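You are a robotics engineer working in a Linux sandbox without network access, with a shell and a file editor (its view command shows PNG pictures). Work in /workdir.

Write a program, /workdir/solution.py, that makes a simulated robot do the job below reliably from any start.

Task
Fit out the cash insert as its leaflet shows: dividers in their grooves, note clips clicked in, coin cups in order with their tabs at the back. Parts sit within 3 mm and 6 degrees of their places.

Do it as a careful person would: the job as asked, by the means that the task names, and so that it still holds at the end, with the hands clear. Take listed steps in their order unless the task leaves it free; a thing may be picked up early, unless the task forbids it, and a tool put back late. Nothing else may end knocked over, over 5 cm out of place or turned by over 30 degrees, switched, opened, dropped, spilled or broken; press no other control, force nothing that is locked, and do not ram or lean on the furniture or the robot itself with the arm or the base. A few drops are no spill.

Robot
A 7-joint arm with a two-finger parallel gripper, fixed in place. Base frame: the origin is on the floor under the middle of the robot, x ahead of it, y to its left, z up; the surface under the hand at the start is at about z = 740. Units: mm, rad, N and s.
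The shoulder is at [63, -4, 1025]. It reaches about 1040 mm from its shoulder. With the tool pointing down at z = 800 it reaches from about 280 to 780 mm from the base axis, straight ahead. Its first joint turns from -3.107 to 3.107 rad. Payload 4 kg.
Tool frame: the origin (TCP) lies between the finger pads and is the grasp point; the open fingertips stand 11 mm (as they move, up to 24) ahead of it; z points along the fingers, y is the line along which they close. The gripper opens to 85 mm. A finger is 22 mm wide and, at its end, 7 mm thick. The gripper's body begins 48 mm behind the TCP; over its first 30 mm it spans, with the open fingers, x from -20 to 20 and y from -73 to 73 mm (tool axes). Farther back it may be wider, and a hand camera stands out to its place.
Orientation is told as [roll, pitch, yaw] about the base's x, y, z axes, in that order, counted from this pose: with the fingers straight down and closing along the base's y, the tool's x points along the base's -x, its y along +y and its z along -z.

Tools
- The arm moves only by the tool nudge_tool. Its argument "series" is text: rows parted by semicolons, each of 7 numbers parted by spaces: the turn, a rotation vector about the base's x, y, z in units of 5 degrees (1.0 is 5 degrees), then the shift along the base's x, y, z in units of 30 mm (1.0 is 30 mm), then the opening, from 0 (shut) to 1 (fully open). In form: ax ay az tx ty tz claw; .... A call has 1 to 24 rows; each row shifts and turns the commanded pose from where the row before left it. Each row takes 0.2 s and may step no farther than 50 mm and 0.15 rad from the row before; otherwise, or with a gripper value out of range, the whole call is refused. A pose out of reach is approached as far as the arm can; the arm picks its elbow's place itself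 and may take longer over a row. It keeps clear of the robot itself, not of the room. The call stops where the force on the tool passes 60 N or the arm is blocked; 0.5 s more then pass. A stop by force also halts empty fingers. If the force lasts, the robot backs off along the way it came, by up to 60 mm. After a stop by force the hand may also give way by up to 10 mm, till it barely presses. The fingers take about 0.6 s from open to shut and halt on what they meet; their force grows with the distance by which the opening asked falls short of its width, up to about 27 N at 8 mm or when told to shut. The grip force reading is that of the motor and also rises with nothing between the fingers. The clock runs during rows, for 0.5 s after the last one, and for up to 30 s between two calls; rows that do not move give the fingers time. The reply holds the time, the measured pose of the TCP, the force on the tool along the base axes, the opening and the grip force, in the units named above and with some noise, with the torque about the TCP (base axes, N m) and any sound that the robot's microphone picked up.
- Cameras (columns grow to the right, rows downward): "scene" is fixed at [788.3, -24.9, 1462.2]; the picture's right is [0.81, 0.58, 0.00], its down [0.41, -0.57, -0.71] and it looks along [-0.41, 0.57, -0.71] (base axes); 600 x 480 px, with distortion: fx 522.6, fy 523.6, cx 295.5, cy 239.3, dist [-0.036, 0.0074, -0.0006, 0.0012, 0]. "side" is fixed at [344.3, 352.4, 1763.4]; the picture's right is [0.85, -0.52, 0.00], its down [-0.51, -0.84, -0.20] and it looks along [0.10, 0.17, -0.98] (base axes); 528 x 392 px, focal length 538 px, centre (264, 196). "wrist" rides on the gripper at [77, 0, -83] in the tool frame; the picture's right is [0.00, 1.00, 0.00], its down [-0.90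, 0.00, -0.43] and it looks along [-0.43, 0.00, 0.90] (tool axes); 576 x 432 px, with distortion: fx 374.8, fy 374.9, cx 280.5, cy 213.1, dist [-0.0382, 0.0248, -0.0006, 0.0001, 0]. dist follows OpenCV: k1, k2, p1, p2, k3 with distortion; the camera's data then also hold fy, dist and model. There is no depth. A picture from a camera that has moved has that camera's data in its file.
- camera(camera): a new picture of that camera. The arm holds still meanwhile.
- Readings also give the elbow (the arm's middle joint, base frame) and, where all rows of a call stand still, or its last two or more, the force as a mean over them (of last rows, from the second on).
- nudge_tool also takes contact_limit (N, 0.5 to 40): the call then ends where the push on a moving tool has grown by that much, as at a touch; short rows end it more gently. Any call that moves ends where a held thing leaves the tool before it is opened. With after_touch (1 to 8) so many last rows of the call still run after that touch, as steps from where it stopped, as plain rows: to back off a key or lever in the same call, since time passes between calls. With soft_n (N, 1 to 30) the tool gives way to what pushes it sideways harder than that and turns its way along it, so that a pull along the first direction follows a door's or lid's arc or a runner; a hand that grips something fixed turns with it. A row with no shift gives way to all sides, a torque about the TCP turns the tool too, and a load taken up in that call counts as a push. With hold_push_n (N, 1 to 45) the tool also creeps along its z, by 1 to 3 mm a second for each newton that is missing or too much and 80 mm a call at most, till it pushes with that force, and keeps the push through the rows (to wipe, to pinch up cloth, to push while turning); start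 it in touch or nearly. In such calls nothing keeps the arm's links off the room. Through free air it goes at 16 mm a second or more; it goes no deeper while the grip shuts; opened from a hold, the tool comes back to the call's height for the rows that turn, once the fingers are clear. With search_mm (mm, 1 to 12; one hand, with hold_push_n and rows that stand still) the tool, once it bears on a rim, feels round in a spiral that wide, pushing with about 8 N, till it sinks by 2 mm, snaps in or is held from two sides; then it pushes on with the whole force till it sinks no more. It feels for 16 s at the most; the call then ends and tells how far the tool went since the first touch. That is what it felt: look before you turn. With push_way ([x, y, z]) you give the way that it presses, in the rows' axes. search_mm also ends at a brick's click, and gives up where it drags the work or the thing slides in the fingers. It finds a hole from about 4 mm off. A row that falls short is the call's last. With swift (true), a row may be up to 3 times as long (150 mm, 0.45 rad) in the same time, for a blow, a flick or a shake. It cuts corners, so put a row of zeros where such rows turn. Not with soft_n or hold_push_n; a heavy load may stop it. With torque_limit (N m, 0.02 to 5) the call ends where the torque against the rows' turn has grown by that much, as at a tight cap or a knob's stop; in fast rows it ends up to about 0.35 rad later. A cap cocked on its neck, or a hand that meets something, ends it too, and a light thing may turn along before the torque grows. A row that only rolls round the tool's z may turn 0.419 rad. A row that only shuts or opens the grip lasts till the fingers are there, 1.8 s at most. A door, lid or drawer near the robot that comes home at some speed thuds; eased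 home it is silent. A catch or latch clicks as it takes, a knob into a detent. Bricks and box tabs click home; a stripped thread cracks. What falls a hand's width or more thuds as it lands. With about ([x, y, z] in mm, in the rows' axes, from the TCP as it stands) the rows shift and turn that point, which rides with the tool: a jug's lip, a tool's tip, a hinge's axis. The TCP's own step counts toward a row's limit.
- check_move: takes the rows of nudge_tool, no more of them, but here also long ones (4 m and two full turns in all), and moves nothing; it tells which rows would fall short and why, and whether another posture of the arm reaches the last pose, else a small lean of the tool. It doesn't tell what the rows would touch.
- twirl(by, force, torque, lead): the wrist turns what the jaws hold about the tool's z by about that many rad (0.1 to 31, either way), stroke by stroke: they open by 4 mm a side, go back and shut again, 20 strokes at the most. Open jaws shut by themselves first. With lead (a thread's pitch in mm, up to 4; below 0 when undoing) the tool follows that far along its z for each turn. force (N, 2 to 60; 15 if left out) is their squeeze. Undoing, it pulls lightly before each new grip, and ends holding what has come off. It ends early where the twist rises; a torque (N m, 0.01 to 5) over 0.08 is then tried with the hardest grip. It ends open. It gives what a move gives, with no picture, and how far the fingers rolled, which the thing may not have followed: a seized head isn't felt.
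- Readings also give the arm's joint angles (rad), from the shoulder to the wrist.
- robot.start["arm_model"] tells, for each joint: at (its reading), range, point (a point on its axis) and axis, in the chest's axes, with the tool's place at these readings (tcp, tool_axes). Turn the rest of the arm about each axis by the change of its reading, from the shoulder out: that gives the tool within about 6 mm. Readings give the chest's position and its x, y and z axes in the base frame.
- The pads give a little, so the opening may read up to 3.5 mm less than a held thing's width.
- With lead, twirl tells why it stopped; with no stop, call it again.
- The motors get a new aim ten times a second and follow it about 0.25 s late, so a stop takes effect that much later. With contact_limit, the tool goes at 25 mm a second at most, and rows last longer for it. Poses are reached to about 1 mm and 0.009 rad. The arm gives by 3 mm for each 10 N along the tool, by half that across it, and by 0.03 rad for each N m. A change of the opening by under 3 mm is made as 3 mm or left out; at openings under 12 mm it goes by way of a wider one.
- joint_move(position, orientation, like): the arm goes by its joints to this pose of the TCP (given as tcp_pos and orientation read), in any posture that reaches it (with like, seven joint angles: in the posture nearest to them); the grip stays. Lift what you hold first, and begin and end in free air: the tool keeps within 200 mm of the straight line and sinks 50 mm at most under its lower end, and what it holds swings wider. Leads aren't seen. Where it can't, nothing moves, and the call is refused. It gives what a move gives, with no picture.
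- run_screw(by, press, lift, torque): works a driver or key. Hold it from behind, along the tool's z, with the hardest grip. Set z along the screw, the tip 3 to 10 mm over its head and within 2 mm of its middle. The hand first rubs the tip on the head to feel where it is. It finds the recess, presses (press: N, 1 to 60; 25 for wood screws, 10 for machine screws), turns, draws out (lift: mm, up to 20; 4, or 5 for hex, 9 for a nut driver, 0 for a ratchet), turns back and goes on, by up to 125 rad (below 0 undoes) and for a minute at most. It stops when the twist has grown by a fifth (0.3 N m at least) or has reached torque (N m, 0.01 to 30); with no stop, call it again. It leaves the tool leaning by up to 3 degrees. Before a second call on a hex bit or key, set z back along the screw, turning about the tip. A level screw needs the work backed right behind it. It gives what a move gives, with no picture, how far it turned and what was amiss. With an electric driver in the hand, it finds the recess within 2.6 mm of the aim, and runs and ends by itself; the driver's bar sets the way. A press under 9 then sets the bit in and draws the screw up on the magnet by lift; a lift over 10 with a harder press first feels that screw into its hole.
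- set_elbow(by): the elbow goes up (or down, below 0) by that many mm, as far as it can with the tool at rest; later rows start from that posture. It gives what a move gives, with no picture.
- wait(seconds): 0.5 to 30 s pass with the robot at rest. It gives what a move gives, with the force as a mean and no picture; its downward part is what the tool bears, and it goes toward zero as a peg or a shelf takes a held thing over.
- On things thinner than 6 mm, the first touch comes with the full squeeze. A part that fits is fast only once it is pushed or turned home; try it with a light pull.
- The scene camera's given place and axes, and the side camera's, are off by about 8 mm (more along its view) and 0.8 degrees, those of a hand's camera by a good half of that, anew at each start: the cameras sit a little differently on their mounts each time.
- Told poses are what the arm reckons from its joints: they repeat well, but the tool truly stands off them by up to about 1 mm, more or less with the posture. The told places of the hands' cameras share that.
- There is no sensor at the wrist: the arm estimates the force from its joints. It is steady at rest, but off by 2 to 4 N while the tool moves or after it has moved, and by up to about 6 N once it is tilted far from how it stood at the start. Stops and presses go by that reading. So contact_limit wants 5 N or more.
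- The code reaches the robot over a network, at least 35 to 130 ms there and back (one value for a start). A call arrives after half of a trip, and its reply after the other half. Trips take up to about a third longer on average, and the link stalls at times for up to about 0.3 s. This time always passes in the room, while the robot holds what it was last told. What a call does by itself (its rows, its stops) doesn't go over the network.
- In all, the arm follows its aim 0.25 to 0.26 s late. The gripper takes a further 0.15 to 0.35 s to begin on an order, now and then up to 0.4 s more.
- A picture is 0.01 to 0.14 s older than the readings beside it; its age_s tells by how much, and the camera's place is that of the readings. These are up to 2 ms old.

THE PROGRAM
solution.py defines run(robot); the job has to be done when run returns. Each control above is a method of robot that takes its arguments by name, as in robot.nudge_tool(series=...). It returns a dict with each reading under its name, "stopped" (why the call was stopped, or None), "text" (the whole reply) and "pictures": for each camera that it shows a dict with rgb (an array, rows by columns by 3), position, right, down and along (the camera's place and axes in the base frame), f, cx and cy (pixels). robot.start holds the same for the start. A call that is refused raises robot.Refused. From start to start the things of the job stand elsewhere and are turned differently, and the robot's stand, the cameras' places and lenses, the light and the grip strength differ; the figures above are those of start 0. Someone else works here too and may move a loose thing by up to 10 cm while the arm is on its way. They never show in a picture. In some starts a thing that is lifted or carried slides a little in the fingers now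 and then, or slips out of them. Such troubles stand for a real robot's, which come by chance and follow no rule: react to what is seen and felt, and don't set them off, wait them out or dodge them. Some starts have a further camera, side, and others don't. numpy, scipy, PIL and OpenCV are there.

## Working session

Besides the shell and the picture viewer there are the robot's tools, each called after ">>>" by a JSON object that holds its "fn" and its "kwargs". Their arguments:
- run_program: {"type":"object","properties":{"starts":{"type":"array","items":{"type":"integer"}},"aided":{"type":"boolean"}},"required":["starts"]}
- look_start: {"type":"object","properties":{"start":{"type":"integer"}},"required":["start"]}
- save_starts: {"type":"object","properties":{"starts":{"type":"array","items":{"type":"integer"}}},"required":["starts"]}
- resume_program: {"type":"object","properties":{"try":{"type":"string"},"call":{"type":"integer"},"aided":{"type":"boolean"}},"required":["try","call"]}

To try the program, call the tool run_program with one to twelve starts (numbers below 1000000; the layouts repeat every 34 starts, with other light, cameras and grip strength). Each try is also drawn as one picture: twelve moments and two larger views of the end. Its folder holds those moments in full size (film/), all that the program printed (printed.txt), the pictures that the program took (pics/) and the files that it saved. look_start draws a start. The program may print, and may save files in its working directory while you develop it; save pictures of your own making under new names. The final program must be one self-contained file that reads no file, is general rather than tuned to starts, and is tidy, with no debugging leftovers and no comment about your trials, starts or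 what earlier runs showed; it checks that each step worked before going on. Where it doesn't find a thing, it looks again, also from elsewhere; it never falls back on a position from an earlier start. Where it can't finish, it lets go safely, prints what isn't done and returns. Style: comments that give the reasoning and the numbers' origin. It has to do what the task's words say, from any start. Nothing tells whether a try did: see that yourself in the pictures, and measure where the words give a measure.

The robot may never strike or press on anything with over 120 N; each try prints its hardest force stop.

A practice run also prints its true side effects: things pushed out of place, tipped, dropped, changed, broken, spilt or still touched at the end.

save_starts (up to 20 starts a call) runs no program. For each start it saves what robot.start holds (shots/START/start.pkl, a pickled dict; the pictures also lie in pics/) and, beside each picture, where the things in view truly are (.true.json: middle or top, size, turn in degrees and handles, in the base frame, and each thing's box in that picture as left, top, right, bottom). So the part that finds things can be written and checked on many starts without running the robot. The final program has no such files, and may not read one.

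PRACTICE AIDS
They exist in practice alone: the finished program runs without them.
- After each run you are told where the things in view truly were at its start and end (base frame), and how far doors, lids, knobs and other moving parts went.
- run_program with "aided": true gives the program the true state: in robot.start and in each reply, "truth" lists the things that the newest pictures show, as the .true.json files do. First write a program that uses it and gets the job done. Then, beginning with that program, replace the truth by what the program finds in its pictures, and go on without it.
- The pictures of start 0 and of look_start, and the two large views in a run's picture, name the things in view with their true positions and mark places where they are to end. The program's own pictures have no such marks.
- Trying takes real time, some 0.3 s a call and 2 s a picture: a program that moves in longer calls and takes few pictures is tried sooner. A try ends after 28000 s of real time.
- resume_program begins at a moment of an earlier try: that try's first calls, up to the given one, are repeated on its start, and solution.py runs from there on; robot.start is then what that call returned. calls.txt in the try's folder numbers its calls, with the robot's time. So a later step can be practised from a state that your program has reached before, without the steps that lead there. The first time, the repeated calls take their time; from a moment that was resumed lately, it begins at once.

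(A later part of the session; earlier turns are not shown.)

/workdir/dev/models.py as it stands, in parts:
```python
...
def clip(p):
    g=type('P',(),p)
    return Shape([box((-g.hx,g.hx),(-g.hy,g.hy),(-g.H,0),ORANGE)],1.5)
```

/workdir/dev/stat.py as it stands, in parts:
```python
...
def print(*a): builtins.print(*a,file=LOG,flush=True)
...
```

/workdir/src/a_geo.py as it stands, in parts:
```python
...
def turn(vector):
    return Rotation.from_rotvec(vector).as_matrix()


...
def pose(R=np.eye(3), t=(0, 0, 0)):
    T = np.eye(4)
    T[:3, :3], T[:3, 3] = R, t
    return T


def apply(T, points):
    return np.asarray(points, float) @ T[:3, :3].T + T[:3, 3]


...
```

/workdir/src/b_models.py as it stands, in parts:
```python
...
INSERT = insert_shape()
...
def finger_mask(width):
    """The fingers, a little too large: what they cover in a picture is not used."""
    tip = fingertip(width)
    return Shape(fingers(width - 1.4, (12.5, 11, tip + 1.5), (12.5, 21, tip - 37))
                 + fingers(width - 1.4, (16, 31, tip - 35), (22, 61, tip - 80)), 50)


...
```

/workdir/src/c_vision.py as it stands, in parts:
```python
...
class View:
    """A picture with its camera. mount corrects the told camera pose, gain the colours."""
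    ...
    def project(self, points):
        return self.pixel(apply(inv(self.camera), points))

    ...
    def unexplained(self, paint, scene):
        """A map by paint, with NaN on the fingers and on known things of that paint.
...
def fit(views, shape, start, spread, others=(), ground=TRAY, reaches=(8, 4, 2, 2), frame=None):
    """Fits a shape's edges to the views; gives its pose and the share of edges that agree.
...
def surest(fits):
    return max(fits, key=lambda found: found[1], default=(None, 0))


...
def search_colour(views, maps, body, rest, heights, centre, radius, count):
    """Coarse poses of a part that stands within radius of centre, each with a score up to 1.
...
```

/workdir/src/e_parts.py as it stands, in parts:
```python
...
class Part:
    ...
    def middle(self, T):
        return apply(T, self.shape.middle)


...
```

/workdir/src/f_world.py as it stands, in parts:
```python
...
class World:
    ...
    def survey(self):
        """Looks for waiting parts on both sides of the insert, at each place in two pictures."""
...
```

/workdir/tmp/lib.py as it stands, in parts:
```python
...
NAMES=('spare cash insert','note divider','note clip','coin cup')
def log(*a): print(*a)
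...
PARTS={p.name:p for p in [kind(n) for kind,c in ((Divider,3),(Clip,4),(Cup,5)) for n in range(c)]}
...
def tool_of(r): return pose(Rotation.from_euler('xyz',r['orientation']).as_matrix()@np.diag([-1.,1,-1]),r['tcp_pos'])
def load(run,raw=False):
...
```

View /workdir/tmp/a.png

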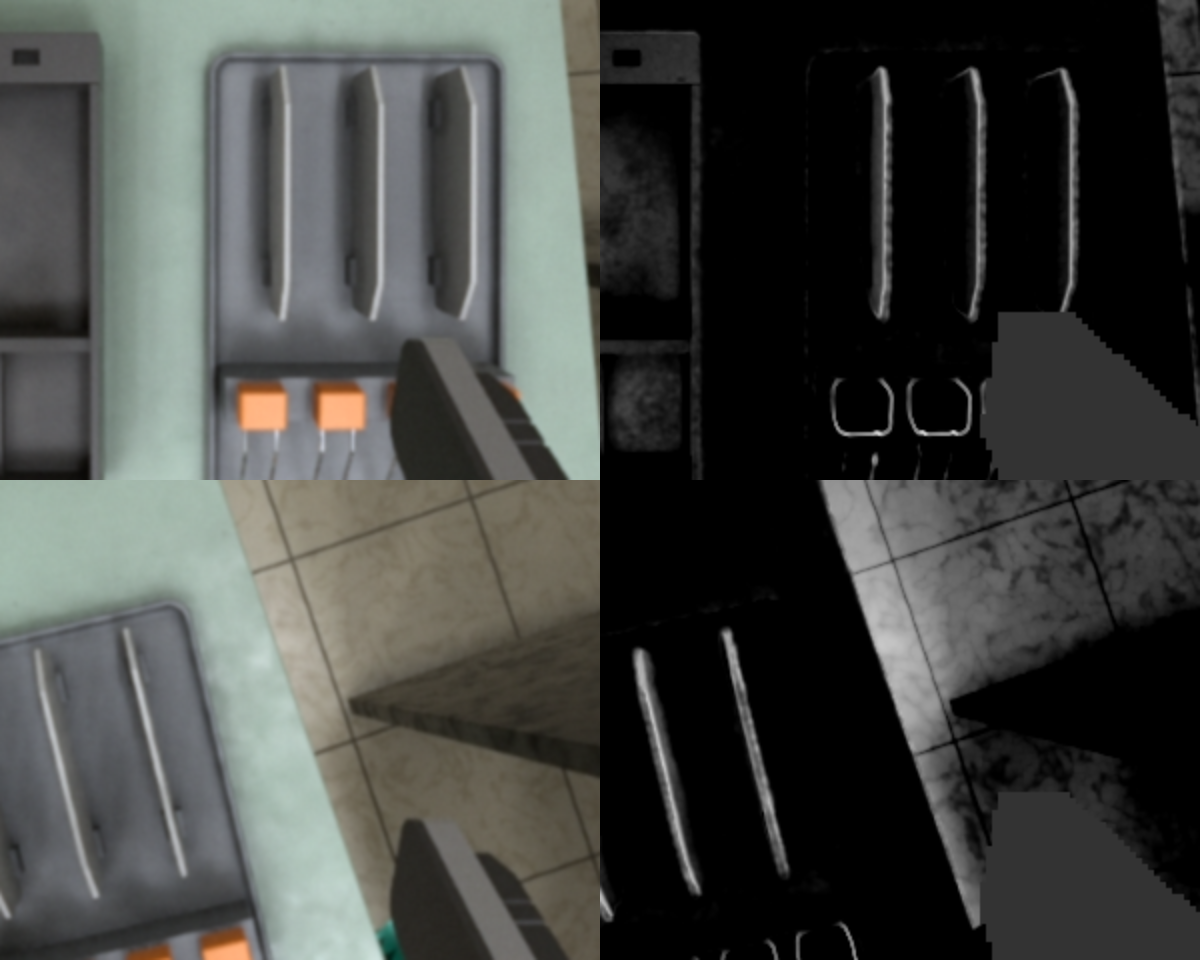

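```bash
cd /workdir; cat > tmp/r26.py <<'E'
exec(open('tmp/lib.py').read())
items=[]
for d in sorted(glob.glob('runs/019_*')+glob.glob('runs/020_*')+glob.glob('runs/021_*')+glob.glob('runs/017_*')):
    rec,sv=pickle.load(open(d+'/log.pkl','rb')); L=open(d+'/log.txt').read().splitlines()
    i=next(k for k,l in enumerate(L) if l.startswith('survey'))
    ns=[int(l.split()[0][1:]) for l in L[:i] if l.endswith(' pic')][-4:]
    pics=[(rec[n][2]['pictures']['wrist'],tool_of(rec[n-1][2])) for n in ns]
    tr={tuple(t['centre']):t for n in ns for t in rec[n][2]['truth'] if t['name'] in NAMES}
    items.append((d[5:],pics,sv['mount'],sv['gain'],sv['insert'],list(tr.values())))
pickle.dump(items,open('tmp/survey.pkl','wb')); print(len(items))
E
python3 tmp/r26.py
cat > tmp/r27.py <<'E'
exec(open('tmp/lib.py').read())
items=pickle.load(open('tmp/survey.pkl','rb'))
def mk(size,span,tint):
    def f(image):
        least=np.log(image.min(2)+10)
        ridge=cv2.dilate(cv2.morphologyEx(least,cv2.MORPH_TOPHAT,np.ones((size,size))),np.ones((2,2)))
        m=np.clip(ridge/span,0,1)*np.clip((least-np.log(90))/0.4,0,1)
        if tint: m*=np.clip(2-np.ptp(np.log(image+10),axis=2)/tint,0,1)
        return m
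    return f
V=[('pale',paleness),('a',mk(9,0.35,0)),('b',mk(9,0.35,0.15)),('c',mk(9,0.25,0.15))]
for kind in [sys.argv[1]]:
  part=PARTS[kind]
  for name,f in V:
    out=[]
    for d,pics,mount,gain,insert,tr in items[::1]:
        views=[View(p,mount,gain,[(finger_mask(85),tool)]) for p,tool in pics]
        maps=[v.unexplained(f,[(INSERT,insert)])[0] for v in views]
        found=search_colour(views,maps,part.body,*part.standing,insert[:3,3],480,13 if part.alike>1 else 5)
        if part.alike>1: true=[t['centre'] for t in tr if 'divider' in t['name']]
        else: true=[min([t['centre'] for t in tr if 'cup' in t['name']],key=lambda c:c[0]+0.35*c[1])]
        dist=np.array([[np.linalg.norm(part.middle(T)[:2]-c[:2]) for c in true] for T,s in found]).reshape(-1,len(true)); s=np.array([s for T,s in found])
        rank=max([next((i for i,x in enumerate(col) if x<10),99) for col in dist.T])
        out.append((rank,s[min(rank,len(s)-1)],max(s[dist.min(1)>40],default=0)))
    out=np.array(out); print(kind,name,'ranks',np.sort(out[:,0])[-12:],'true score',np.percentile(out[:,1],[0,10,50]),'false',np.percentile(out[:,2],[50,90,100]),flush=True)
E
(OMP_NUM_THREADS=1 timeout 560 python3 tmp/r27.py "divider 1" > tmp/o0 & OMP_NUM_THREADS=1 timeout 560 python3 tmp/r27.py "white coin cup" > tmp/o1; wait); cat tmp/o0 tmp/o1
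```

```text
40
divider 1 pale ranks [ 5.  5.  5.  5.  6.  6.  8. 99. 99. 99. 99. 99.] true score [0.33 0.41 0.55] false [0.57 0.74 0.82]
divider 1 a ranks [ 3.  3. 99. 99. 99. 99. 99. 99. 99. 99. 99. 99.] true score [0.26 0.36 0.68] false [0.56 0.65 0.83]
divider 1 b ranks [ 3.  3. 99. 99. 99. 99. 99. 99. 99. 99. 99. 99.] true score [0.26 0.36 0.68] false [0.56 0.65 0.83]
divider 1 c ranks [99. 99. 99. 99. 99. 99. 99. 99. 99. 99. 99. 99.] true score [0.35 0.41 0.71] false [0.7  0.8  0.81]
white coin cup pale ranks [0. 0. 0. 0. 0. 0. 0. 0. 0. 0. 0. 0.] true score [0.34 0.41 0.53] false [0.26 0.31 0.36]
white coin cup a ranks [0. 0. 0. 0. 0. 0. 0. 0. 0. 0. 0. 0.] true score [0.56 0.58 0.7 ] false [0.23 0.26 0.28]
white coin cup b ranks [0. 0. 0. 0. 0. 0. 0. 0. 0. 0. 0. 0.] true score [0.56 0.58 0.7 ] false [0.23 0.26 0.28]
white coin cup c ranks [0. 0. 0. 0. 0. 0. 0. 0. 0. 0. 0. 0.] true score [0.58 0.6  0.74] false [0.29 0.34 0.38]
```

```bash
cd /workdir; cat > tmp/r28.py <<'E'
exec(open('tmp/r27.py').read().split("V=[(")[0])
f=mk(9,0.35,0); part=PARTS['divider 1']; ims=[]
for d,pics,mount,gain,insert,tr in items:
    views=[View(p,mount,gain,[(finger_mask(85),tool)]) for p,tool in pics]
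    maps=[v.unexplained(f,[(INSERT,insert)])[0] for v in views]
    row=[]
    for t in tr:
        if 'divider' in t['name']:
            P=apply(pose(turn([0,0,np.radians(t['yaw'])]),t['centre']),[[(x,y,24) for y in range(-40,41,4)] for x in np.arange(-3,3.1,1)])
            vals=[cv2.remap(m,np.float32(v.project(P)),None,cv2.INTER_LINEAR,borderValue=np.nan) for v,m in zip(views,maps)]
            row.append((np.nan_to_num(np.fmin.reduce(vals),nan=.2).mean(1).max(),[round(float(np.nan_to_num(np.nanmax(np.nanmean(x,1)),nan=-1)),1) for x in vals]))
    if min(r[0] for r in row)<0.6: print(d,[(round(a,2),b) for a,b in row])
E
python3 tmp/r28.py 2>&1 | grep -v Warn | grep -v "row.app"
```

```text
(no output)
```

```bash
cd /workdir; cat > tmp/r28.py <<'E'
exec(open('tmp/r27.py').read().split("V=[(")[0])
f=mk(9,0.35,0); part=PARTS['divider 1']; ims=[]
res=[];fal=[]
for d,pics,mount,gain,insert,tr in items[int(sys.argv[1])::2]:
    views=[View(p,mount,gain,[(finger_mask(85),tool)]) for p,tool in pics]
    maps=[v.unexplained(f,[(INSERT,insert)])[0] for v in views]
    found=search_colour(views,maps,part.body,*part.standing,insert[:3,3],480,8)
    true=np.array([t['centre'] for t in tr if 'divider' in t['name']])
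    for rank,(T,s) in enumerate(found):
        e=(true-part.middle(T))@T[:3,:3]; e=e[np.linalg.norm(e,axis=1).argmin()]
        fits=[fit(views,part.shape,T@pose(t=(0,y,0)),(4,6,0.1,1e-3,1e-3,0.06),[(INSERT,insert)]) for y in (0,-12,12)]
        F,sh=surest(fits); err=np.linalg.norm(true-part.middle(F),axis=1).min()
        if abs(e[0])<5 and abs(e[1])<30: res.append((rank,s,abs(e[1]),fits[0][1],sh,err))
        else: fal.append((s,sh,err))
res=np.array(res); fal=np.array(fal)
print(len(res),'of',3*len(items[::2])); print(np.percentile(res,[0,5,50,95,100],axis=0)); print(fal[np.argsort(-fal[:,1])[:8]].T)
E
(OMP_NUM_THREADS=1 timeout 560 python3 tmp/r28.py 0 > tmp/o0 & OMP_NUM_THREADS=1 timeout 560 python3 tmp/r28.py 1 > tmp/o1; wait); cat tmp/o0 tmp/o1
```

```text
61 of 60
[[ 0.    0.52  0.02  0.52  0.66  0.14]
 [ 0.    0.6   0.66  0.77  0.77  0.3 ]
 [ 1.    0.74  4.8   0.91  0.91  0.82]
 [ 2.    0.83 14.21  0.93  0.93  1.57]
 [ 3.    0.9  29.77  0.94  0.94  1.83]]
[[ 0.42  0.56  0.46  0.53  0.51  0.53  0.51  0.56]
 [ 0.91  0.74  0.73  0.7   0.7   0.7   0.7   0.68]
 [ 1.66 12.39  1.14 12.32 15.47  0.87  2.26 12.15]]
61 of 60
[[ 0.    0.52  0.13  0.7   0.72  0.16]
 [ 0.    0.6   0.43  0.81  0.81  0.33]
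 [ 1.    0.71  5.77  0.9   0.9   0.76]
 [ 2.    0.83 11.95  0.94  0.94  1.62]
 [ 6.    0.84 27.22  0.94  0.94 12.92]]
[[ 0.48  0.46  0.43  0.45  0.48  0.61  0.48  0.47]
 [ 0.9   0.82  0.79  0.7   0.67  0.65  0.64  0.64]
 [ 0.96  1.5   0.47  2.71  4.79  9.21 23.45 24.78]]
```

```bash
cd /workdir && wc -l src/*.py && cat mk.py && cat src/a_geo.py src/b_models.py
```

```text
  158 src/a_geo.py
   95 src/b_models.py
  396 src/c_vision.py
  145 src/d_arm.py
  161 src/e_parts.py
  242 src/f_world.py
  335 src/g_job.py
   69 src/z_dev.py
 1601 total
import sys
parts=['a_geo','b_models','c_vision','d_arm']+['e_parts','f_world','g_job']
final='final' in sys.argv
s=''.join(open(f'src/{p}.py').read() for p in parts)
if final: s=''.join(l for l in s.splitlines(True) if not l.rstrip().endswith('#D'))
else: s+=open('src/z_dev.py').read()
for a in sys.argv[1:]:
    if '=' in a: s+='\n'+a+'\n'
open('solution.py','w').write(s)
compile(s,'solution.py','exec')
"""Fits out the cash insert as its leaflet shows: dividers, note clips, coin cups.

Every thing is known by a small model of convex solids. A coarse search over colour maps
proposes poses, and fitting the model's edges to the wrist pictures makes them exact.
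Lengths are mm, angles rad, forces N. A pose is a 4 x 4 matrix. A thing's own frame has
x to the right, y to the back and z up, as it sits in the insert.
"""
from collections import namedtuple
from itertools import product

import cv2
import numpy as np
from numpy.linalg import inv
from scipy.ndimage import gaussian_filter
from scipy.spatial.transform import Rotation


# ---------------------------------------------------------------- poses

def turn(vector):
    return Rotation.from_rotvec(vector).as_matrix()


def turn_vector(R):
    return Rotation.from_matrix(R).as_rotvec()


def pose(R=np.eye(3), t=(0, 0, 0)):
    T = np.eye(4)
    T[:3, :3], T[:3, 3] = R, t
    return T


def apply(T, points):
    return np.asarray(points, float) @ T[:3, :3].T + T[:3, 3]


def nudge(v):
    """The pose of a shift v[:3] and a turn v[3:]."""
    return pose(turn(v[3:]), v[:3])


def shifted(T, by):
    return pose(T[:3, :3], T[:3, 3] + by)


def raised(T, by):
    return shifted(T, (0, 0, by))


def apart(A, B):
    """Distance and angle between two poses."""
    return (np.linalg.norm(A[:3, 3] - B[:3, 3]),
            np.linalg.norm(turn_vector(A[:3, :3].T @ B[:3, :3])))


def level(T, height):
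    return pose(turn([0, 0, np.arctan2(T[1, 0], T[0, 0])]), (*T[:2, 3], height))


def unit(vectors):
    return vectors / np.linalg.norm(vectors, axis=-1, keepdims=True)


def wrap(angle):
    return (angle + np.pi) % (2 * np.pi) - np.pi


# ---------------------------------------------------------------- models

class Solid:
    """A convex solid between two rings of corners."""

    def __init__(self, lower, upper, colour, edges=True):
        lower, upper = np.array(lower, float), np.array(upper, float)
        self.corners = np.vstack([lower, upper])
        self.colour = colour
        sides = list(zip(lower, np.roll(lower, -1, 0), upper))
        self.planes = []
        for a, b, c in [lower[:3], upper[:3]] + sides:
            normal = np.cross(b - a, c - a)
            normal *= np.sign(normal @ (a - self.corners.mean(0))) / np.linalg.norm(normal)
            self.planes.append([*normal, normal @ a])
        rings = [e for ring in (lower, upper) for e in zip(ring, np.roll(ring, -1, 0))]
        self.edges = rings + list(zip(lower, upper)) if edges else []

    def faces_at(self, point):
        """The normals of the two faces that meet at a point of an edge."""
        planes = np.array(self.planes)
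        return planes[np.argsort(np.abs(planes @ [*point, -1]))[:2], :3]


def box(x, y, z, colour, edges=True):
    ring = [(x[0], y[0]), (x[1], y[0]), (x[1], y[1]), (x[0], y[1])]
    return Solid([(*p, z[0]) for p in ring], [(*p, z[1]) for p in ring], colour, edges)


def prism(half_width, outline, colour, edges=True):
    """An outline in y and z, drawn out along x."""
    return Solid([(-half_width, *p) for p in outline], [(half_width, *p) for p in outline],
                 colour, edges)


def rounded(y, z, cut):
    """A rectangle with its corners cut."""
    return [(y[0] + cut, z[0]), (y[1] - cut, z[0]), (y[1], z[0] + cut), (y[1], z[1] - cut),
            (y[1] - cut, z[1]), (y[0] + cut, z[1]), (y[0], z[1] - cut), (y[0], z[0] + cut)]


class Shape:
    """Solids, with points spread along their edges.

    Light comes from above, so walls are darker than tops by the share that shade tells.
    Edges no higher than foot are left out.
    """

    def __init__(self, solids, spacing=3.0, shade=0.5, foot=-np.inf):
        self.shade = shade
        most = max(len(s.planes) for s in solids)
        self.planes = np.array([s.planes + s.planes[:1] * (most - len(s.planes))
                                for s in solids], np.float32)
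        self.colours = np.array([s.colour for s in solids], float)
        self.corners = np.vstack([s.corners for s in solids])
        self.low, self.high = self.corners.min(0), self.corners.max(0)
        self.middle = (self.low + self.high) / 2
        self.radius = np.linalg.norm(self.corners, axis=1).max()
        points, ways, faces = [], [], []
        for solid in solids:
            for a, b in solid.edges:
                length = np.linalg.norm(b - a)
                if length <= 2.5 or max(a[2], b[2]) <= foot:
                    continue
                count = max(int(5 / spacing), int(length / spacing))
                points += [a + (b - a) * (k + 0.5) / count for k in range(count)]
                ways += [(b - a) / length] * count
                faces += [solid.faces_at((a + b) / 2)] * count
        self.points, self.ways, self.faces = np.array(points), np.array(ways), np.array(faces)

    def distance(self, points):
        """About how far points lie outside the shape; below 0 inside."""
        planes = self.planes.transpose(1, 0, 2)
        beyond = planes[..., :3] @ np.asarray(points, np.float32).T - planes[..., 3:]
        return beyond.max(0).min(0)

    def cast(self, origin, rays):
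        """Which rays pass near the shape; their depth, normal and colour where they hit."""
        normals = self.planes[..., :3]
        with np.errstate(divide='ignore', invalid='ignore'):
            a, b = (self.low - origin) / rays, (self.high - origin) / rays
            near = np.flatnonzero(np.minimum(a, b).max(1) <= np.maximum(a, b).min(1))
            slope = normals.transpose(1, 0, 2) @ rays[near].astype(np.float32).T
            depth = (self.planes[..., 3] - normals @ origin.astype(np.float32)).T[..., None] / slope
        entries = np.where(slope < 0, depth, -np.inf)
        enter, leave = entries.max(0), np.where(slope >= 0, depth, np.inf).min(0)
        enter[(enter > leave) | (enter <= 0)] = np.inf
        solid, ray = enter.argmin(0), np.arange(len(near))
        face = entries[:, solid, ray].argmax(0)
        return near, enter[solid, ray], normals[solid, face], self.colours[solid]


# Colours are RGB of faces that look up, in a picture balanced so that the insert is DARK.
DARK, CREAM, BENCH, TRAY = (88, 87, 87), (205, 200, 180), (135, 155, 138), (122, 124, 128)
STEEL, ORANGE, HIDDEN = (205, 205, 200), (220, 125, 60), (np.nan,) * 3
# The leaflet's order of the cups, from left to right.
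CUP_COLOURS = {'white': (205, 202, 190), 'yellow': (190, 150, 25), 'green': (50, 125, 60),
               'blue': (50, 95, 165), 'red': (165, 45, 45)}

# The sizes below are those of the things themselves, measured in close wrist pictures.
GROOVES = [66.5 * k for k in (-1, 0, 1)]
SOCKETS = [66.55 * k for k in (-1.5, -0.5, 0.5, 1.5)]
BAYS = [53.2 * k for k in (-2, -1, 0, 1, 2)]
FLOOR, RAIL = 6.0, 40.0     # the insert's floor and its back rail, above the bench
TRAY_FLOOR = 4.0


def insert_shape():
    """The insert; its origin is on the bench under its middle."""
    solids = [box((-138, 138), (-123.4, 126.5), (0, FLOOR), DARK),
              box((-138, 138), (-126, -123.4), (0, 34), CREAM),
              box((-138, 138), (-123.4, -118.7), (0, 30), DARK),
              box((-133.2, 133.2), (-44.1, -36.8), (0, 32), DARK),
              box((-138, 138), (99.6, 109), (0, RAIL), DARK),
              box((-138, 138), (117.4, 126.5), (0, RAIL), DARK)]
    xs = [-138] + [x + side for x in SOCKETS for side in (-7.2, 7.2)] + [138]
    solids += [box(x, (109, 117.4), (0, RAIL), DARK) for x in zip(xs[::2], xs[1::2])]
    solids += [box((x - 7.2, x + 7.2), (109, 117.4), (0, 28), (44, 43, 43), False)
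               for x in SOCKETS]
    solids += [box((x + 25.8, x + 27.4), (-118.7, -44.1), (0, 12.8), DARK) for x in BAYS[:-1]]
    for side in (-1, 1):
        solids.append(box((side * 133.15, side * 137.85), (-123.4, 99.6), (0, RAIL), DARK))
        solids += [box((x + side * 3.7, x + side * 5.25), y, (0, 32.3), DARK)
                   for x in GROOVES for y in ((-36.8, -30.3), (93.1, 99.6))]
    # Where its walls meet the bench, a shadow some 3 mm wide would be taken for the edge.
    return Shape(solids, foot=FLOOR)


def cup_shape(colour):
    """A cup with slightly flaring walls and its tab; the origin is under its middle."""
    solids = [box((-22, 22), (-33, 33), (0, 2), tuple(0.8 * c for c in colour), False),
              box((-16.6, 16.6), (32.6, 35.2), (29, 50), colour)]
    rings = ((22.7, 34.4, 0), (24.75, 36, 30))
    for s in (-1, 1):
        solids.append(Solid(*[[(s * x, 2 - y, z), (s * x, y - 2, z), (s * (x - 2.6), y - 2, z),
                               (s * (x - 2.6), 2 - y, z)] for x, y, z in rings], colour))
        solids.append(Solid(*[[(2 - x, s * y, z), (x - 2, s * y, z), (x - 2, s * (y - 2.6), z),
                               (2 - x, s * (y - 2.6), z)] for x, y, z in rings], colour))
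    return Shape(solids, 2.0)


INSERT = insert_shape()
# A divider's origin is the middle of its lower edge.
DIVIDER = Shape([prism(1.41, [(67.5, 0), (67.5, 36), (45.3, 50), (-45.3, 50), (-67.5, 36),
                              (-67.5, 0)], STEEL)], 1.6)
# A clip's origin is the middle of its head's underside, where the peg begins.
# Only the outlines of its head, peg and roller are used: the wires glint, and edges are round.
CLIP = Shape([prism(11.4, rounded((-9.8, 9.8), (0, 17.5), 1), ORANGE),
              box((-6.6, 6.6), (-3.6, 3.6), (-7.8, 0), ORANGE),
              prism(10.5, rounded((-81.8, -74.8), (-29, -22), 2), ORANGE)], 1.5, shade=0)
CUP_BODY = Shape([box((-24, 24), (-35, 35), (0, 30), DARK), box((-17, 17), (32, 35), (30, 50), DARK)])


def fingertip(width):
    """How far the fingertips stand ahead of the TCP: 24 mm shut, 11 mm open."""
    share = width / 85
    return 24.3 - 13.3 * (0.75 * share ** 2 + 0.25 * share ** 6)


def fingers(gap, *rings):
    """Both fingers in the tool frame, between cross-sections of half width, thickness and z."""
    def ring(side, x, thick, z):
        inner, outer = side * gap / 2, side * (gap / 2 + thick)
        return [(-x, inner, z), (x, inner, z), (x, outer, z), (-x, outer, z)]
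    return [Solid(*[ring(side, *sizes) for sizes in rings], HIDDEN) for side in (-1, 1)]


def finger_mask(width):
    """The fingers, a little too large: what they cover in a picture is not used."""
    tip = fingertip(width)
    return Shape(fingers(width - 1.4, (12.5, 11, tip + 1.5), (12.5, 21, tip - 37))
                 + fingers(width - 1.4, (16, 31, tip - 35), (22, 61, tip - 80)), 50)


def hand_points(width, opening):
    """Points on the outline of the hand and its camera, as it closes from opening on width.

    The 2 mm next to the part are left out, and the last 3 mm of the tips, which may touch.
    """
    tip, stroke = fingertip(width), (opening - width) / 2 - 2
    pads = fingers(width + 4, (11, 7 + stroke, tip - 3), (11, 12.5 + stroke, tip - 37))
    rest = fingers(opening, (16, 24, tip - 37), (20, 31, -48)) + [
        box((-20, 20), (-50, 50), (-78, -48), HIDDEN), box((-45, 45), (-45, 45), (-160, -78), HIDDEN),
        box((55, 97), (-45, 45), (-110, -75), HIDDEN)]
    return np.vstack([Shape(pads, 2.5).points, Shape(rest, 6).points])
```

```bash
cd /workdir && cat src/c_vision.py
```

```text
# ---------------------------------------------------------------- seeing

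class View:
    """A picture with its camera. mount corrects the told camera pose, gain the colours."""

    def __init__(self, picture, mount=np.eye(4), gain=1.0, fingers=()):
        self.image = cv2.GaussianBlur(picture['rgb'].astype(np.float32), (0, 0), 0.6)
        self.image *= np.float32(gain)
        u, _, vt = np.linalg.svd(np.array([picture['right'], picture['down'], picture['along']]).T)
        self.camera = pose(u @ vt, picture['position']) @ mount
        self.focal = np.array([picture['f'], picture.get('fy', picture['f'])])
        self.centre = np.array([picture['cx'], picture['cy']])
        self.dist = np.array(picture.get('dist', np.zeros(5)), float)
        self.fingers = list(fingers)

    def pixel(self, points):
        """Pixels of points given in the camera's frame."""
        z = np.maximum(points[..., 2], 1.0)
        x, y = points[..., 0] / z, points[..., 1] / z
        k1, k2, p1, p2, k3 = self.dist
        r = np.minimum(x * x + y * y, 2.0)
        g = 1 + r * (k1 + r * (k2 + r * k3))
        return np.stack([x * g + 2 * p1 * x * y + p2 * (r + 2 * x * x),
                         y * g + p1 * (r + 2 * y * y) + 2 * p2 * x * y], -1) * self.focal + self.centre

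    def project(self, points):
        return self.pixel(apply(inv(self.camera), points))

    def shows(self, points):
        """Which points lie within the picture."""
        pixels = self.project(points)
        return ((pixels > 0) & (pixels < self.image.shape[1::-1])).all(-1)

    def render(self, rays, scene, ground):
        """Depth and colour along rays."""
        depth = np.full(len(rays), np.inf)
        colour = np.tile(np.array(ground, float), (len(rays), 1))
        for shape, T in scene + self.fingers:
            M = inv(T) @ self.camera
            ray, hit, normal, paint = shape.cast(M[:3, 3], rays @ M[:3, :3].T)
            first = hit < depth[ray]
            depth[ray[first]] = hit[first]
            steep = 1 - np.clip(normal[first] @ T[2, :3], 0, 1)
            colour[ray[first]] = paint[first] * (1 - shape.shade * steep)[:, None]
        return depth, colour

    def rays(self, spacing):
        """A grid of rays over the picture."""
        rows, columns = np.mgrid[spacing / 2:self.image.shape[0]:spacing,
                                 spacing / 2:self.image.shape[1]:spacing]
        pixels = np.dstack([columns, rows]) - 0.5
        rays = np.dstack([(pixels - self.centre) / self.focal + 1e-6, np.ones(rows.shape)])
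        rays[..., :2] += (pixels - self.pixel(rays)) / self.focal
        return rays

    def depths(self, rays, scene):
        return self.render(rays.reshape(-1, 3), scene, BENCH)[0].reshape(rays.shape[:-1])

    def unexplained(self, paint, scene):
        """A map by paint, with NaN on the fingers and on known things of that paint.

        Also gives how far each pixel sees before it meets a known thing.
        """
        rays = self.rays(3)
        depth, colour = self.render(rays.reshape(-1, 3), scene, DARK)
        colour = colour.reshape(rays.shape).astype(np.float32)
        alike = cv2.dilate(np.float32(paint(np.nan_to_num(colour)) > 0.25), np.ones((3, 3)))
        known, depth = (cv2.resize(small, self.image.shape[1::-1], interpolation=cv2.INTER_NEAREST)
                        for small in (alike + np.isnan(colour[..., 0]), depth.reshape(alike.shape)))
        return np.float32(np.where(known > 0, np.nan, paint(self.image))), np.float32(depth)

    def surface(self, shape, T):
        """Points spread over what shows of a shape, and up to 3 pixels beyond its outline."""
        rays = self.rays(1.5)
        fingers, depth = self.depths(rays, []), self.depths(rays, [(shape, T)])
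        depth = cv2.erode(np.where(depth < fingers, depth, 1e6), np.ones((5, 5)))
        shows = depth < np.minimum(fingers, 1e6)
        return apply(self.camera, rays[shows] * depth[shows, None])

    def edges(self, shape, T, others, ground):
        """The shape's edge points that should show a clean step of colour.

        Gives the points, their pixels, the pixel direction across each edge and the step.
        """
        M = inv(self.camera) @ T
        Q = apply(M, shape.points)
        uv = self.pixel(Q)
        along = self.pixel(Q + 0.5 * shape.ways @ M[:3, :3].T) - uv
        length = np.linalg.norm(along, axis=1)
        limit = np.array(self.image.shape[1::-1]) - 5
        i = np.flatnonzero((Q[:, 2] > 30) & (uv > 4).all(1) & (uv < limit).all(1)
                           & (length * Q[:, 2] / self.focal[0] > 0.15))
        across = np.c_[-along[i, 1], along[i, 0]] / length[i, None]
        aside = np.c_[across / self.focal, np.zeros(len(i))]
        # Four rays astride the edge: the outer ones show whether another edge is too near.
        rays = np.vstack([Q[i] / Q[i, 2:] + gap * aside for gap in (-1.5, -0.05, 0.05, 1.5)])
        depth, colour = self.render(rays, [(shape, T)] + others, ground)
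        depth, colour = depth.reshape(4, -1), colour.reshape(4, -1, 3)
        before, size, after = np.linalg.norm(np.diff(colour, axis=0), axis=2)
        clean = ((np.abs(depth[1:3].min(0) - Q[i, 2]) < 0.7)
                 & (size > 0.11 * np.linalg.norm(colour[1] + colour[2], axis=1))
                 & (before < 0.3 * size) & (after < 0.3 * size))
        step = (colour[2] - colour[1])[clean] / size[clean, None]
        return apply(T, shape.points[i[clean]]), uv[i[clean]], across[clean], step

    def measure(self, shape, T, others, ground, reach):
        """Looks reach pixels to either side of each edge point for steps of its colour.

        Gives the points, how their pixels move with them, and for every half pixel across
        the edge how firmly a step lies there (0 to 1) and where exactly.
        """
        points, uv, across, step = self.edges(shape, T, others, ground)
        s = np.arange(-reach - 1.5, reach + 1.6, 0.5)
        if not len(points):
            return points, points, *np.zeros((2, 0, len(s) - 6))
        profile = 0
        for aside in (-1.2, 0, 1.2):
            at = (uv + aside * across[:, ::-1] * (1, -1))[:, None] + s[:, None] * across[:, None]
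            profile += cv2.remap(self.image, at.astype(np.float32), None, cv2.INTER_CUBIC,
                                 borderMode=cv2.BORDER_REPLICATE) / 3
        slope = np.einsum('nsc,nc->ns', profile[:, 2:] - profile[:, :-2], step)
        a, b, c = slope[:, 1:-3], slope[:, 2:-2], slope[:, 3:-1]
        # Grain makes steps of some 2 % of the brightness; one of 4 % counts half.
        contrast = np.maximum(b, 0) / (np.linalg.norm(profile[:, 3:-3], axis=2) + 40)
        firm = ((b >= a) & (b > c)) * contrast ** 2 / (contrast ** 2 + 0.04 ** 2)
        where = s[3:-3] + np.clip(0.25 * (a - c) / np.minimum(a - 2 * b + c, -1e-6), -0.25, 0.25)
        pull = np.stack([((self.project(points + 0.01 * e) - uv) * across).sum(1) / 0.01
                         for e in np.eye(3)], 1)
        return points, pull, firm, where


def lines_of(image):
    """Each pixel's edge as a complex number, of size up to 1 and at twice the edge's angle.

    So it doesn't matter which side is the brighter one.
    """
    image = np.log(image + 30)
    slope = cv2.Sobel(image, -1, 1, 0) + 1j * cv2.Sobel(image, -1, 0, 1)
    return (slope ** 2).sum(2) / ((np.abs(slope) ** 2).sum(2) + 0.15)


def sample(lines, pixels):
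    at = pixels.reshape(-1, *pixels.shape[-2:]).astype(np.float32)
    both = cv2.remap(np.dstack([lines.real, lines.imag]), at, None, cv2.INTER_LINEAR)
    return (both @ [1, 1j]).reshape(pixels.shape[:-1])


def jacobian(points, pull, frame):
    """Pixel offsets for each of the six small motions of a frame."""
    pull = pull @ frame[:3, :3]
    return np.c_[pull, np.cross(apply(inv(frame), points), pull)]


TRIALS = np.random.default_rng(0).normal(size=(3000, 6)) * np.linspace(0, 1, 3000)[:, None] ** 0.3


def pair(J, firm, where, reach, stiffness, change=0.0):
    """Picks the step in the picture that belongs to each edge point; gives offsets and weights.

    Walls have edges side by side, so the nearest step is often the wrong one. Instead, many
    small motions of the whole shape are tried, and the one that meets the most steps decides.
    """
    blur = max(0.8, reach / 7)
    row, expected = np.arange(len(J)), np.zeros(len(J))
    if reach > 2 and len(J):
        s = np.arange(firm.shape[1]) / 2
        support = np.minimum(firm @ np.exp(-0.5 * ((s - s[:, None]) / blur) ** 2), 1)
        likely = inv(J.T @ J / len(J) / (reach / 3) ** 2 + np.diag(stiffness))
        motions = TRIALS @ np.linalg.cholesky(likely).T
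        columns = np.clip(np.rint(2 * (motions @ J.T + reach)), 0, len(s) - 1).astype(int)
        votes = support[row, columns].sum(1) - 0.5 * (change + motions) ** 2 @ stiffness
        expected = J @ motions[votes.argmax()]
    weight = firm / (1 + ((where - expected[:, None]) / (1.5 * blur)) ** 2) ** 2
    best = weight.argmax(1)
    return where[row, best], weight[row, best]


def fit(views, shape, start, spread, others=(), ground=TRAY, reaches=(8, 4, 2, 2), frame=None):
    """Fits a shape's edges to the views; gives its pose and the share of edges that agree.

    spread is how far the pose may be off in each of the six motions of frame.
    """
    frame = start if frame is None else frame
    stiffness = 1 / np.array(spread, float) ** 2
    change, T, weight = np.zeros(6), start, []
    for reach in reaches:
        found = zip(*[view.measure(shape, T, list(others), ground, reach) for view in views])
        points, pull, firm, where = map(np.concatenate, found)
        J = jacobian(points, pull, frame @ nudge(change))
        offset, weight = pair(J, firm, where, reach, stiffness, change)
        change += np.linalg.solve(J.T @ (J * weight[:, None]) + np.diag(stiffness),
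                                  J.T @ (weight * offset) - stiffness * change)
        T = frame @ nudge(change) @ inv(frame) @ start
    return T, np.sum(weight) / (len(weight) + 8)


def surest(fits):
    return max(fits, key=lambda found: found[1], default=(None, 0))


def best_fit(views, shape, starts, *args, **kwargs):
    return surest(fit(views, shape, start, *args, **kwargs) for start in starts)


def calibrate(views, start):
    """Finds the wrist camera's true mount and the insert's pose together.

    The mount is off by some 5 mm and 0.01 rad; each arm pose by about 0.2 mm more.
    """
    told = [view.camera for view in views]
    stiffness = 1 / np.r_[[5] * 3, [0.01] * 3, 30, 30, 0.5, 1e-4, 1e-4, 1,
                          ([0.2] * 3 + [5e-4] * 3) * len(views)] ** 2
    x = np.zeros(len(stiffness))
    loose = 1 / np.array([8, 8, 8, 0.01, 0.01, 0.02]) ** 2
    for reach in (20, 12, 6, 4, 2, 2):
        H, g, T = np.diag(stiffness), -stiffness * x, start @ nudge(x[6:12])
        for k, view in enumerate(views):
            own = slice(12 + 6 * k, 18 + 6 * k)
            view.camera = told[k] @ nudge(x[:6]) @ nudge(x[own])
            points, pull, firm, where = view.measure(INSERT, T, [], BENCH, reach)
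            J = np.zeros((len(points), len(x)))
            J[:, :6] = J[:, own] = -jacobian(points, pull, view.camera)
            J[:, 6:12] = jacobian(points, pull, T)
            offset, weight = pair(J[:, 6:12], firm, where, reach, loose)
            H += J.T @ (J * weight[:, None])
            g += J.T @ (weight * offset)
        x += np.linalg.solve(H, g)
    return nudge(x[:6]), start @ nudge(x[6:12])


def grid(radius, cell):
    """The points of a level square round the origin."""
    line = cell * np.arange(-round(radius / cell), round(radius / cell) + 1.0)
    return np.stack(np.meshgrid(line, line, [0.0]), -1)[:, :, 0]


def peaks(score, rest, ground, count, extent):
    """The best poses with their scores; score maps the ground for each yaw of the pose rest.

    Peaks within extent of a better one belong to the same thing.
    """
    poses = [pose(turn([0, 0, k * np.pi / 36])) @ rest for k in range(72)]
    best, which = np.full(ground.shape[:2], -np.inf), np.zeros(ground.shape[:2], int)
    for k, T in enumerate(poses):
        scores = score(T)
        which[scores > best] = k
        best = np.maximum(best, scores)
    found = []
    while len(found) < count and best.max() > 0.06:
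        i = np.unravel_index(best.argmax(), best.shape)
        T = shifted(poses[which[i]], ground[i])
        found.append((T, best[i]))
        best[(np.abs((ground - ground[i]) @ T[:3, :3]) < extent).all(2)] = -np.inf
    return found


def search_lines(view, shape, height, centre, radius, count):
    """Coarse poses of a large thing, by the directions of its level edges at about this height."""
    ground, size = grid(radius, 2.5) + centre, round(shape.radius / 5)
    laid = cv2.remap(view.image, np.float32(view.project(ground + (0, 0, height))), None,
                     cv2.INTER_LINEAR, borderMode=cv2.BORDER_REPLICATE)
    lines = np.complex64(gaussian_filter(lines_of(laid), 1.5)[::2, ::2])
    flat = (shape.ways[:, 2] == 0) & (shape.points[:, 2] > FLOOR)

    def score(T):
        x, y, _ = np.int32(np.rint(apply(T, shape.points[flat]) / 5) + size).T
        kernel = np.zeros((2 * size + 1,) * 2, np.complex64)
        kernel[y, x] = (apply(T, shape.ways[flat]) @ [1j, -1, 0]) ** 2
        return sum(cv2.filter2D(part(lines), -1, part(kernel), borderType=cv2.BORDER_CONSTANT)
                   for part in (np.real, np.imag)) / np.count_nonzero(kernel)

    return peaks(score, np.eye(4), ground[::2, ::2], count, 40)


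def search_colour(views, maps, body, rest, heights, centre, radius, count):
    """Coarse poses of a part that stands within radius of centre, each with a score up to 1.

    The maps tell from 0 to 1 how much each pixel of a view looks like the part. Laid onto
    level planes at the given heights, the least of all maps is high only where the part can be.
    Its cross-sections are slid over these: inside should be high, a ring round it low.
    """
    ground, patch = grid(radius, 2) + centre, grid(body.radius + 12, 2)
    planes = [np.nan_to_num(np.fmin.reduce(
        [cv2.remap(picture, np.float32(view.project(ground + (0, 0, z))), None, cv2.INTER_LINEAR,
                   borderValue=np.nan) for view, picture in zip(views, maps)]), nan=0.2)
              for z in heights]

    def score(T):
        outside = [body.distance(apply(inv(T), patch.reshape(-1, 3) + (0, 0, z))) > 1 for z in heights]
        away = np.array([cv2.distanceTransform(np.uint8(o).reshape(patch.shape[:2]), cv2.DIST_L2, 3)
                         for o in outside])
        inside, ring = away == 0, (away > 1.5) & (away < 5)
        kernels = np.float32(inside / inside.sum() - ring / ring.sum())
        return sum(cv2.filter2D(plane, -1, kernel, borderType=cv2.BORDER_REPLICATE)
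                   for plane, kernel in zip(planes, kernels))

    return peaks(score, rest, ground, count, np.maximum(20, (body.high - body.low) / 3))


class Tumble:
    """Looks for a thing that may lie in any way, by the contrast across its outline.

    Each view's map is drawn out along its rays through a block of cells; lengths are in cells.
    """

    CELL, SIZE = 2.0, (140, 140, 60)

    def __init__(self, views, paint, body, scene, centre):
        self.corner = centre - self.CELL * np.array([self.SIZE[0] / 2, self.SIZE[1] / 2, 4])
        self.blocks = np.array([self.block(view, paint, scene) for view in views])
        self.cameras = [(view.camera[:3, 3] - self.corner) / self.CELL for view in views]
        some = np.linspace(0, len(body.points) - 1, 150).astype(int)
        self.middle, self.faces = body.middle, body.faces[some]
        self.points = (body.points[some] - body.middle) / self.CELL

    def block(self, view, paint, scene):
        Q = apply(inv(view.camera), self.corner + self.CELL * np.indices(self.SIZE).reshape(3, -1).T)
        at = np.float32(view.pixel(Q)).reshape(self.SIZE[0], -1, 2)
        value, depth = (cv2.remap(picture, at, None, cv2.INTER_NEAREST, borderValue=np.nan).ravel()
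                        for picture in view.unexplained(paint, scene))
        # Faces in shade count in full. What can't be seen counts a little, as it may be the thing.
        seen = (Q[:, 2] < depth + 2) & np.isfinite(value)
        return np.float32(np.where(seen, np.minimum(2.5 * value, 1), 0.3)).reshape(self.SIZE)

    def score(self, blocks, gap, R, t):
        """The mean contrast, gap inside and outside the outline, for many poses."""
        out = gap * unit(self.faces.sum(1))
        at = np.float32(R) @ np.float32([self.points - out, self.points + out]).reshape(-1, 3).T
        at = np.int32(at + np.float32(t[..., None] + 0.5)).transpose(1, 0, 2)
        cells = np.ravel_multi_index(at, self.SIZE, mode='clip').reshape(len(t), 2, -1)
        total = 0
        for block, camera in zip(blocks, self.cameras):
            look = np.einsum('nij,ni->nj', R, camera - t)
            outline = (look @ self.faces[:, 0].T) * (look @ self.faces[:, 1].T) < 0
            inside, outside = block.ravel()[cells].transpose(1, 0, 2)
            total += ((inside - outside) * outline).sum(1) / outline.sum(1)
        return total / len(blocks)

    def poses(self, count, throws=30000):
        """Throws the thing at random onto the cells that all views agree on; the best throws
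        are then improved by ever smaller random steps. Gives unlike poses with their scores."""
        rng = np.random.default_rng(0)
        chance = np.float64(self.blocks.min(0).ravel()) ** 8 + 1e-12
        cells = np.unravel_index(rng.choice(chance.size, throws, p=chance / chance.sum()), self.SIZE)
        R = Rotation.random(throws, rng).as_matrix()
        within = rng.choice(self.points, throws) * rng.random((throws, 1)) ** 0.3
        t = np.transpose(cells) - np.einsum('nij,nj->ni', R, within)
        radius = np.linalg.norm(self.points, axis=1).mean()
        for blur, keep in ((2.5, 1500), (1.4, 500), (0.7, 200)):
            blocks = gaussian_filter(self.blocks, (0, blur, blur, blur))
            scores = self.score(blocks, 1.2 * blur, R, t)
            best = np.argsort(-scores)[:keep]
            R, t, scores = R[best], t[best], scores[best]
            for _ in range(100):
                step = blur * rng.normal(size=(keep, 6)) * rng.random((keep, 1))
                R_new, t_new = R @ turn(step[:, 3:] * 2 / radius), t + step[:, :3]
                new = self.score(blocks, 1.2 * blur, R_new, t_new)
                up = new > scores
                R[up], t[up], scores[up] = R_new[up], t_new[up], new[up]
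        found = []
        for i in np.argsort(-scores):
            T = pose(R[i], self.corner + self.CELL * t[i])
            if all(np.greater(apart(T, other), (10, 0.3)).any() for other, _ in found):
                found.append((T, scores[i]))
        return [(T @ pose(t=-self.middle), score) for T, score in found[:count]]


def paleness(image):
    """Steel and white are bright even in their weakest colour, and a little warm in tint.

    The trays are bluish and the bench is green. Thin rims are widened a little.
    """
    r, g, b = np.log(cv2.GaussianBlur(image, (0, 0), 0.8) + 10).transpose(2, 0, 1)
    least = cv2.dilate(image.min(2), np.ones((2, 2)))
    terms = [np.log(least / 70 + 1e-3) / 1.2, (0.09 - np.abs(g - (r + b) / 2)) / 0.04,
             (r - b + 0.04) / 0.04, (0.3 - r + b) / 0.1]
    return np.clip(terms, 0, 1).prod(0)


def hue_of(degrees, saturation):
    """A map of one hue. Ratios of the colours are used, as they don't change with the light."""
    def paint(image):
        r, g, b = np.log(image + 10).transpose(2, 0, 1)
        tint = (r - g) / 2 ** 0.5 + 1j * (r + g - 2 * b) / 6 ** 0.5
        off = np.angle(tint * np.exp(-1j * np.radians(degrees))) / np.radians(14)
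        return np.clip(3 * np.abs(tint) / saturation - 1, 0, 1) * np.exp(-off ** 4)
    return paint


def orangeness(image):
    """Glare drives the red of a clip's top to the picture's limit and leaves it a pale yellow."""
    r, _, b = np.log(image + 10).transpose(2, 0, 1)
    glare = (r > r.max() - 0.04) * np.clip((r - b - 0.12) / 0.08, 0, 1)
    return np.maximum(hue_of(59, 0.55)(image), glare)
```

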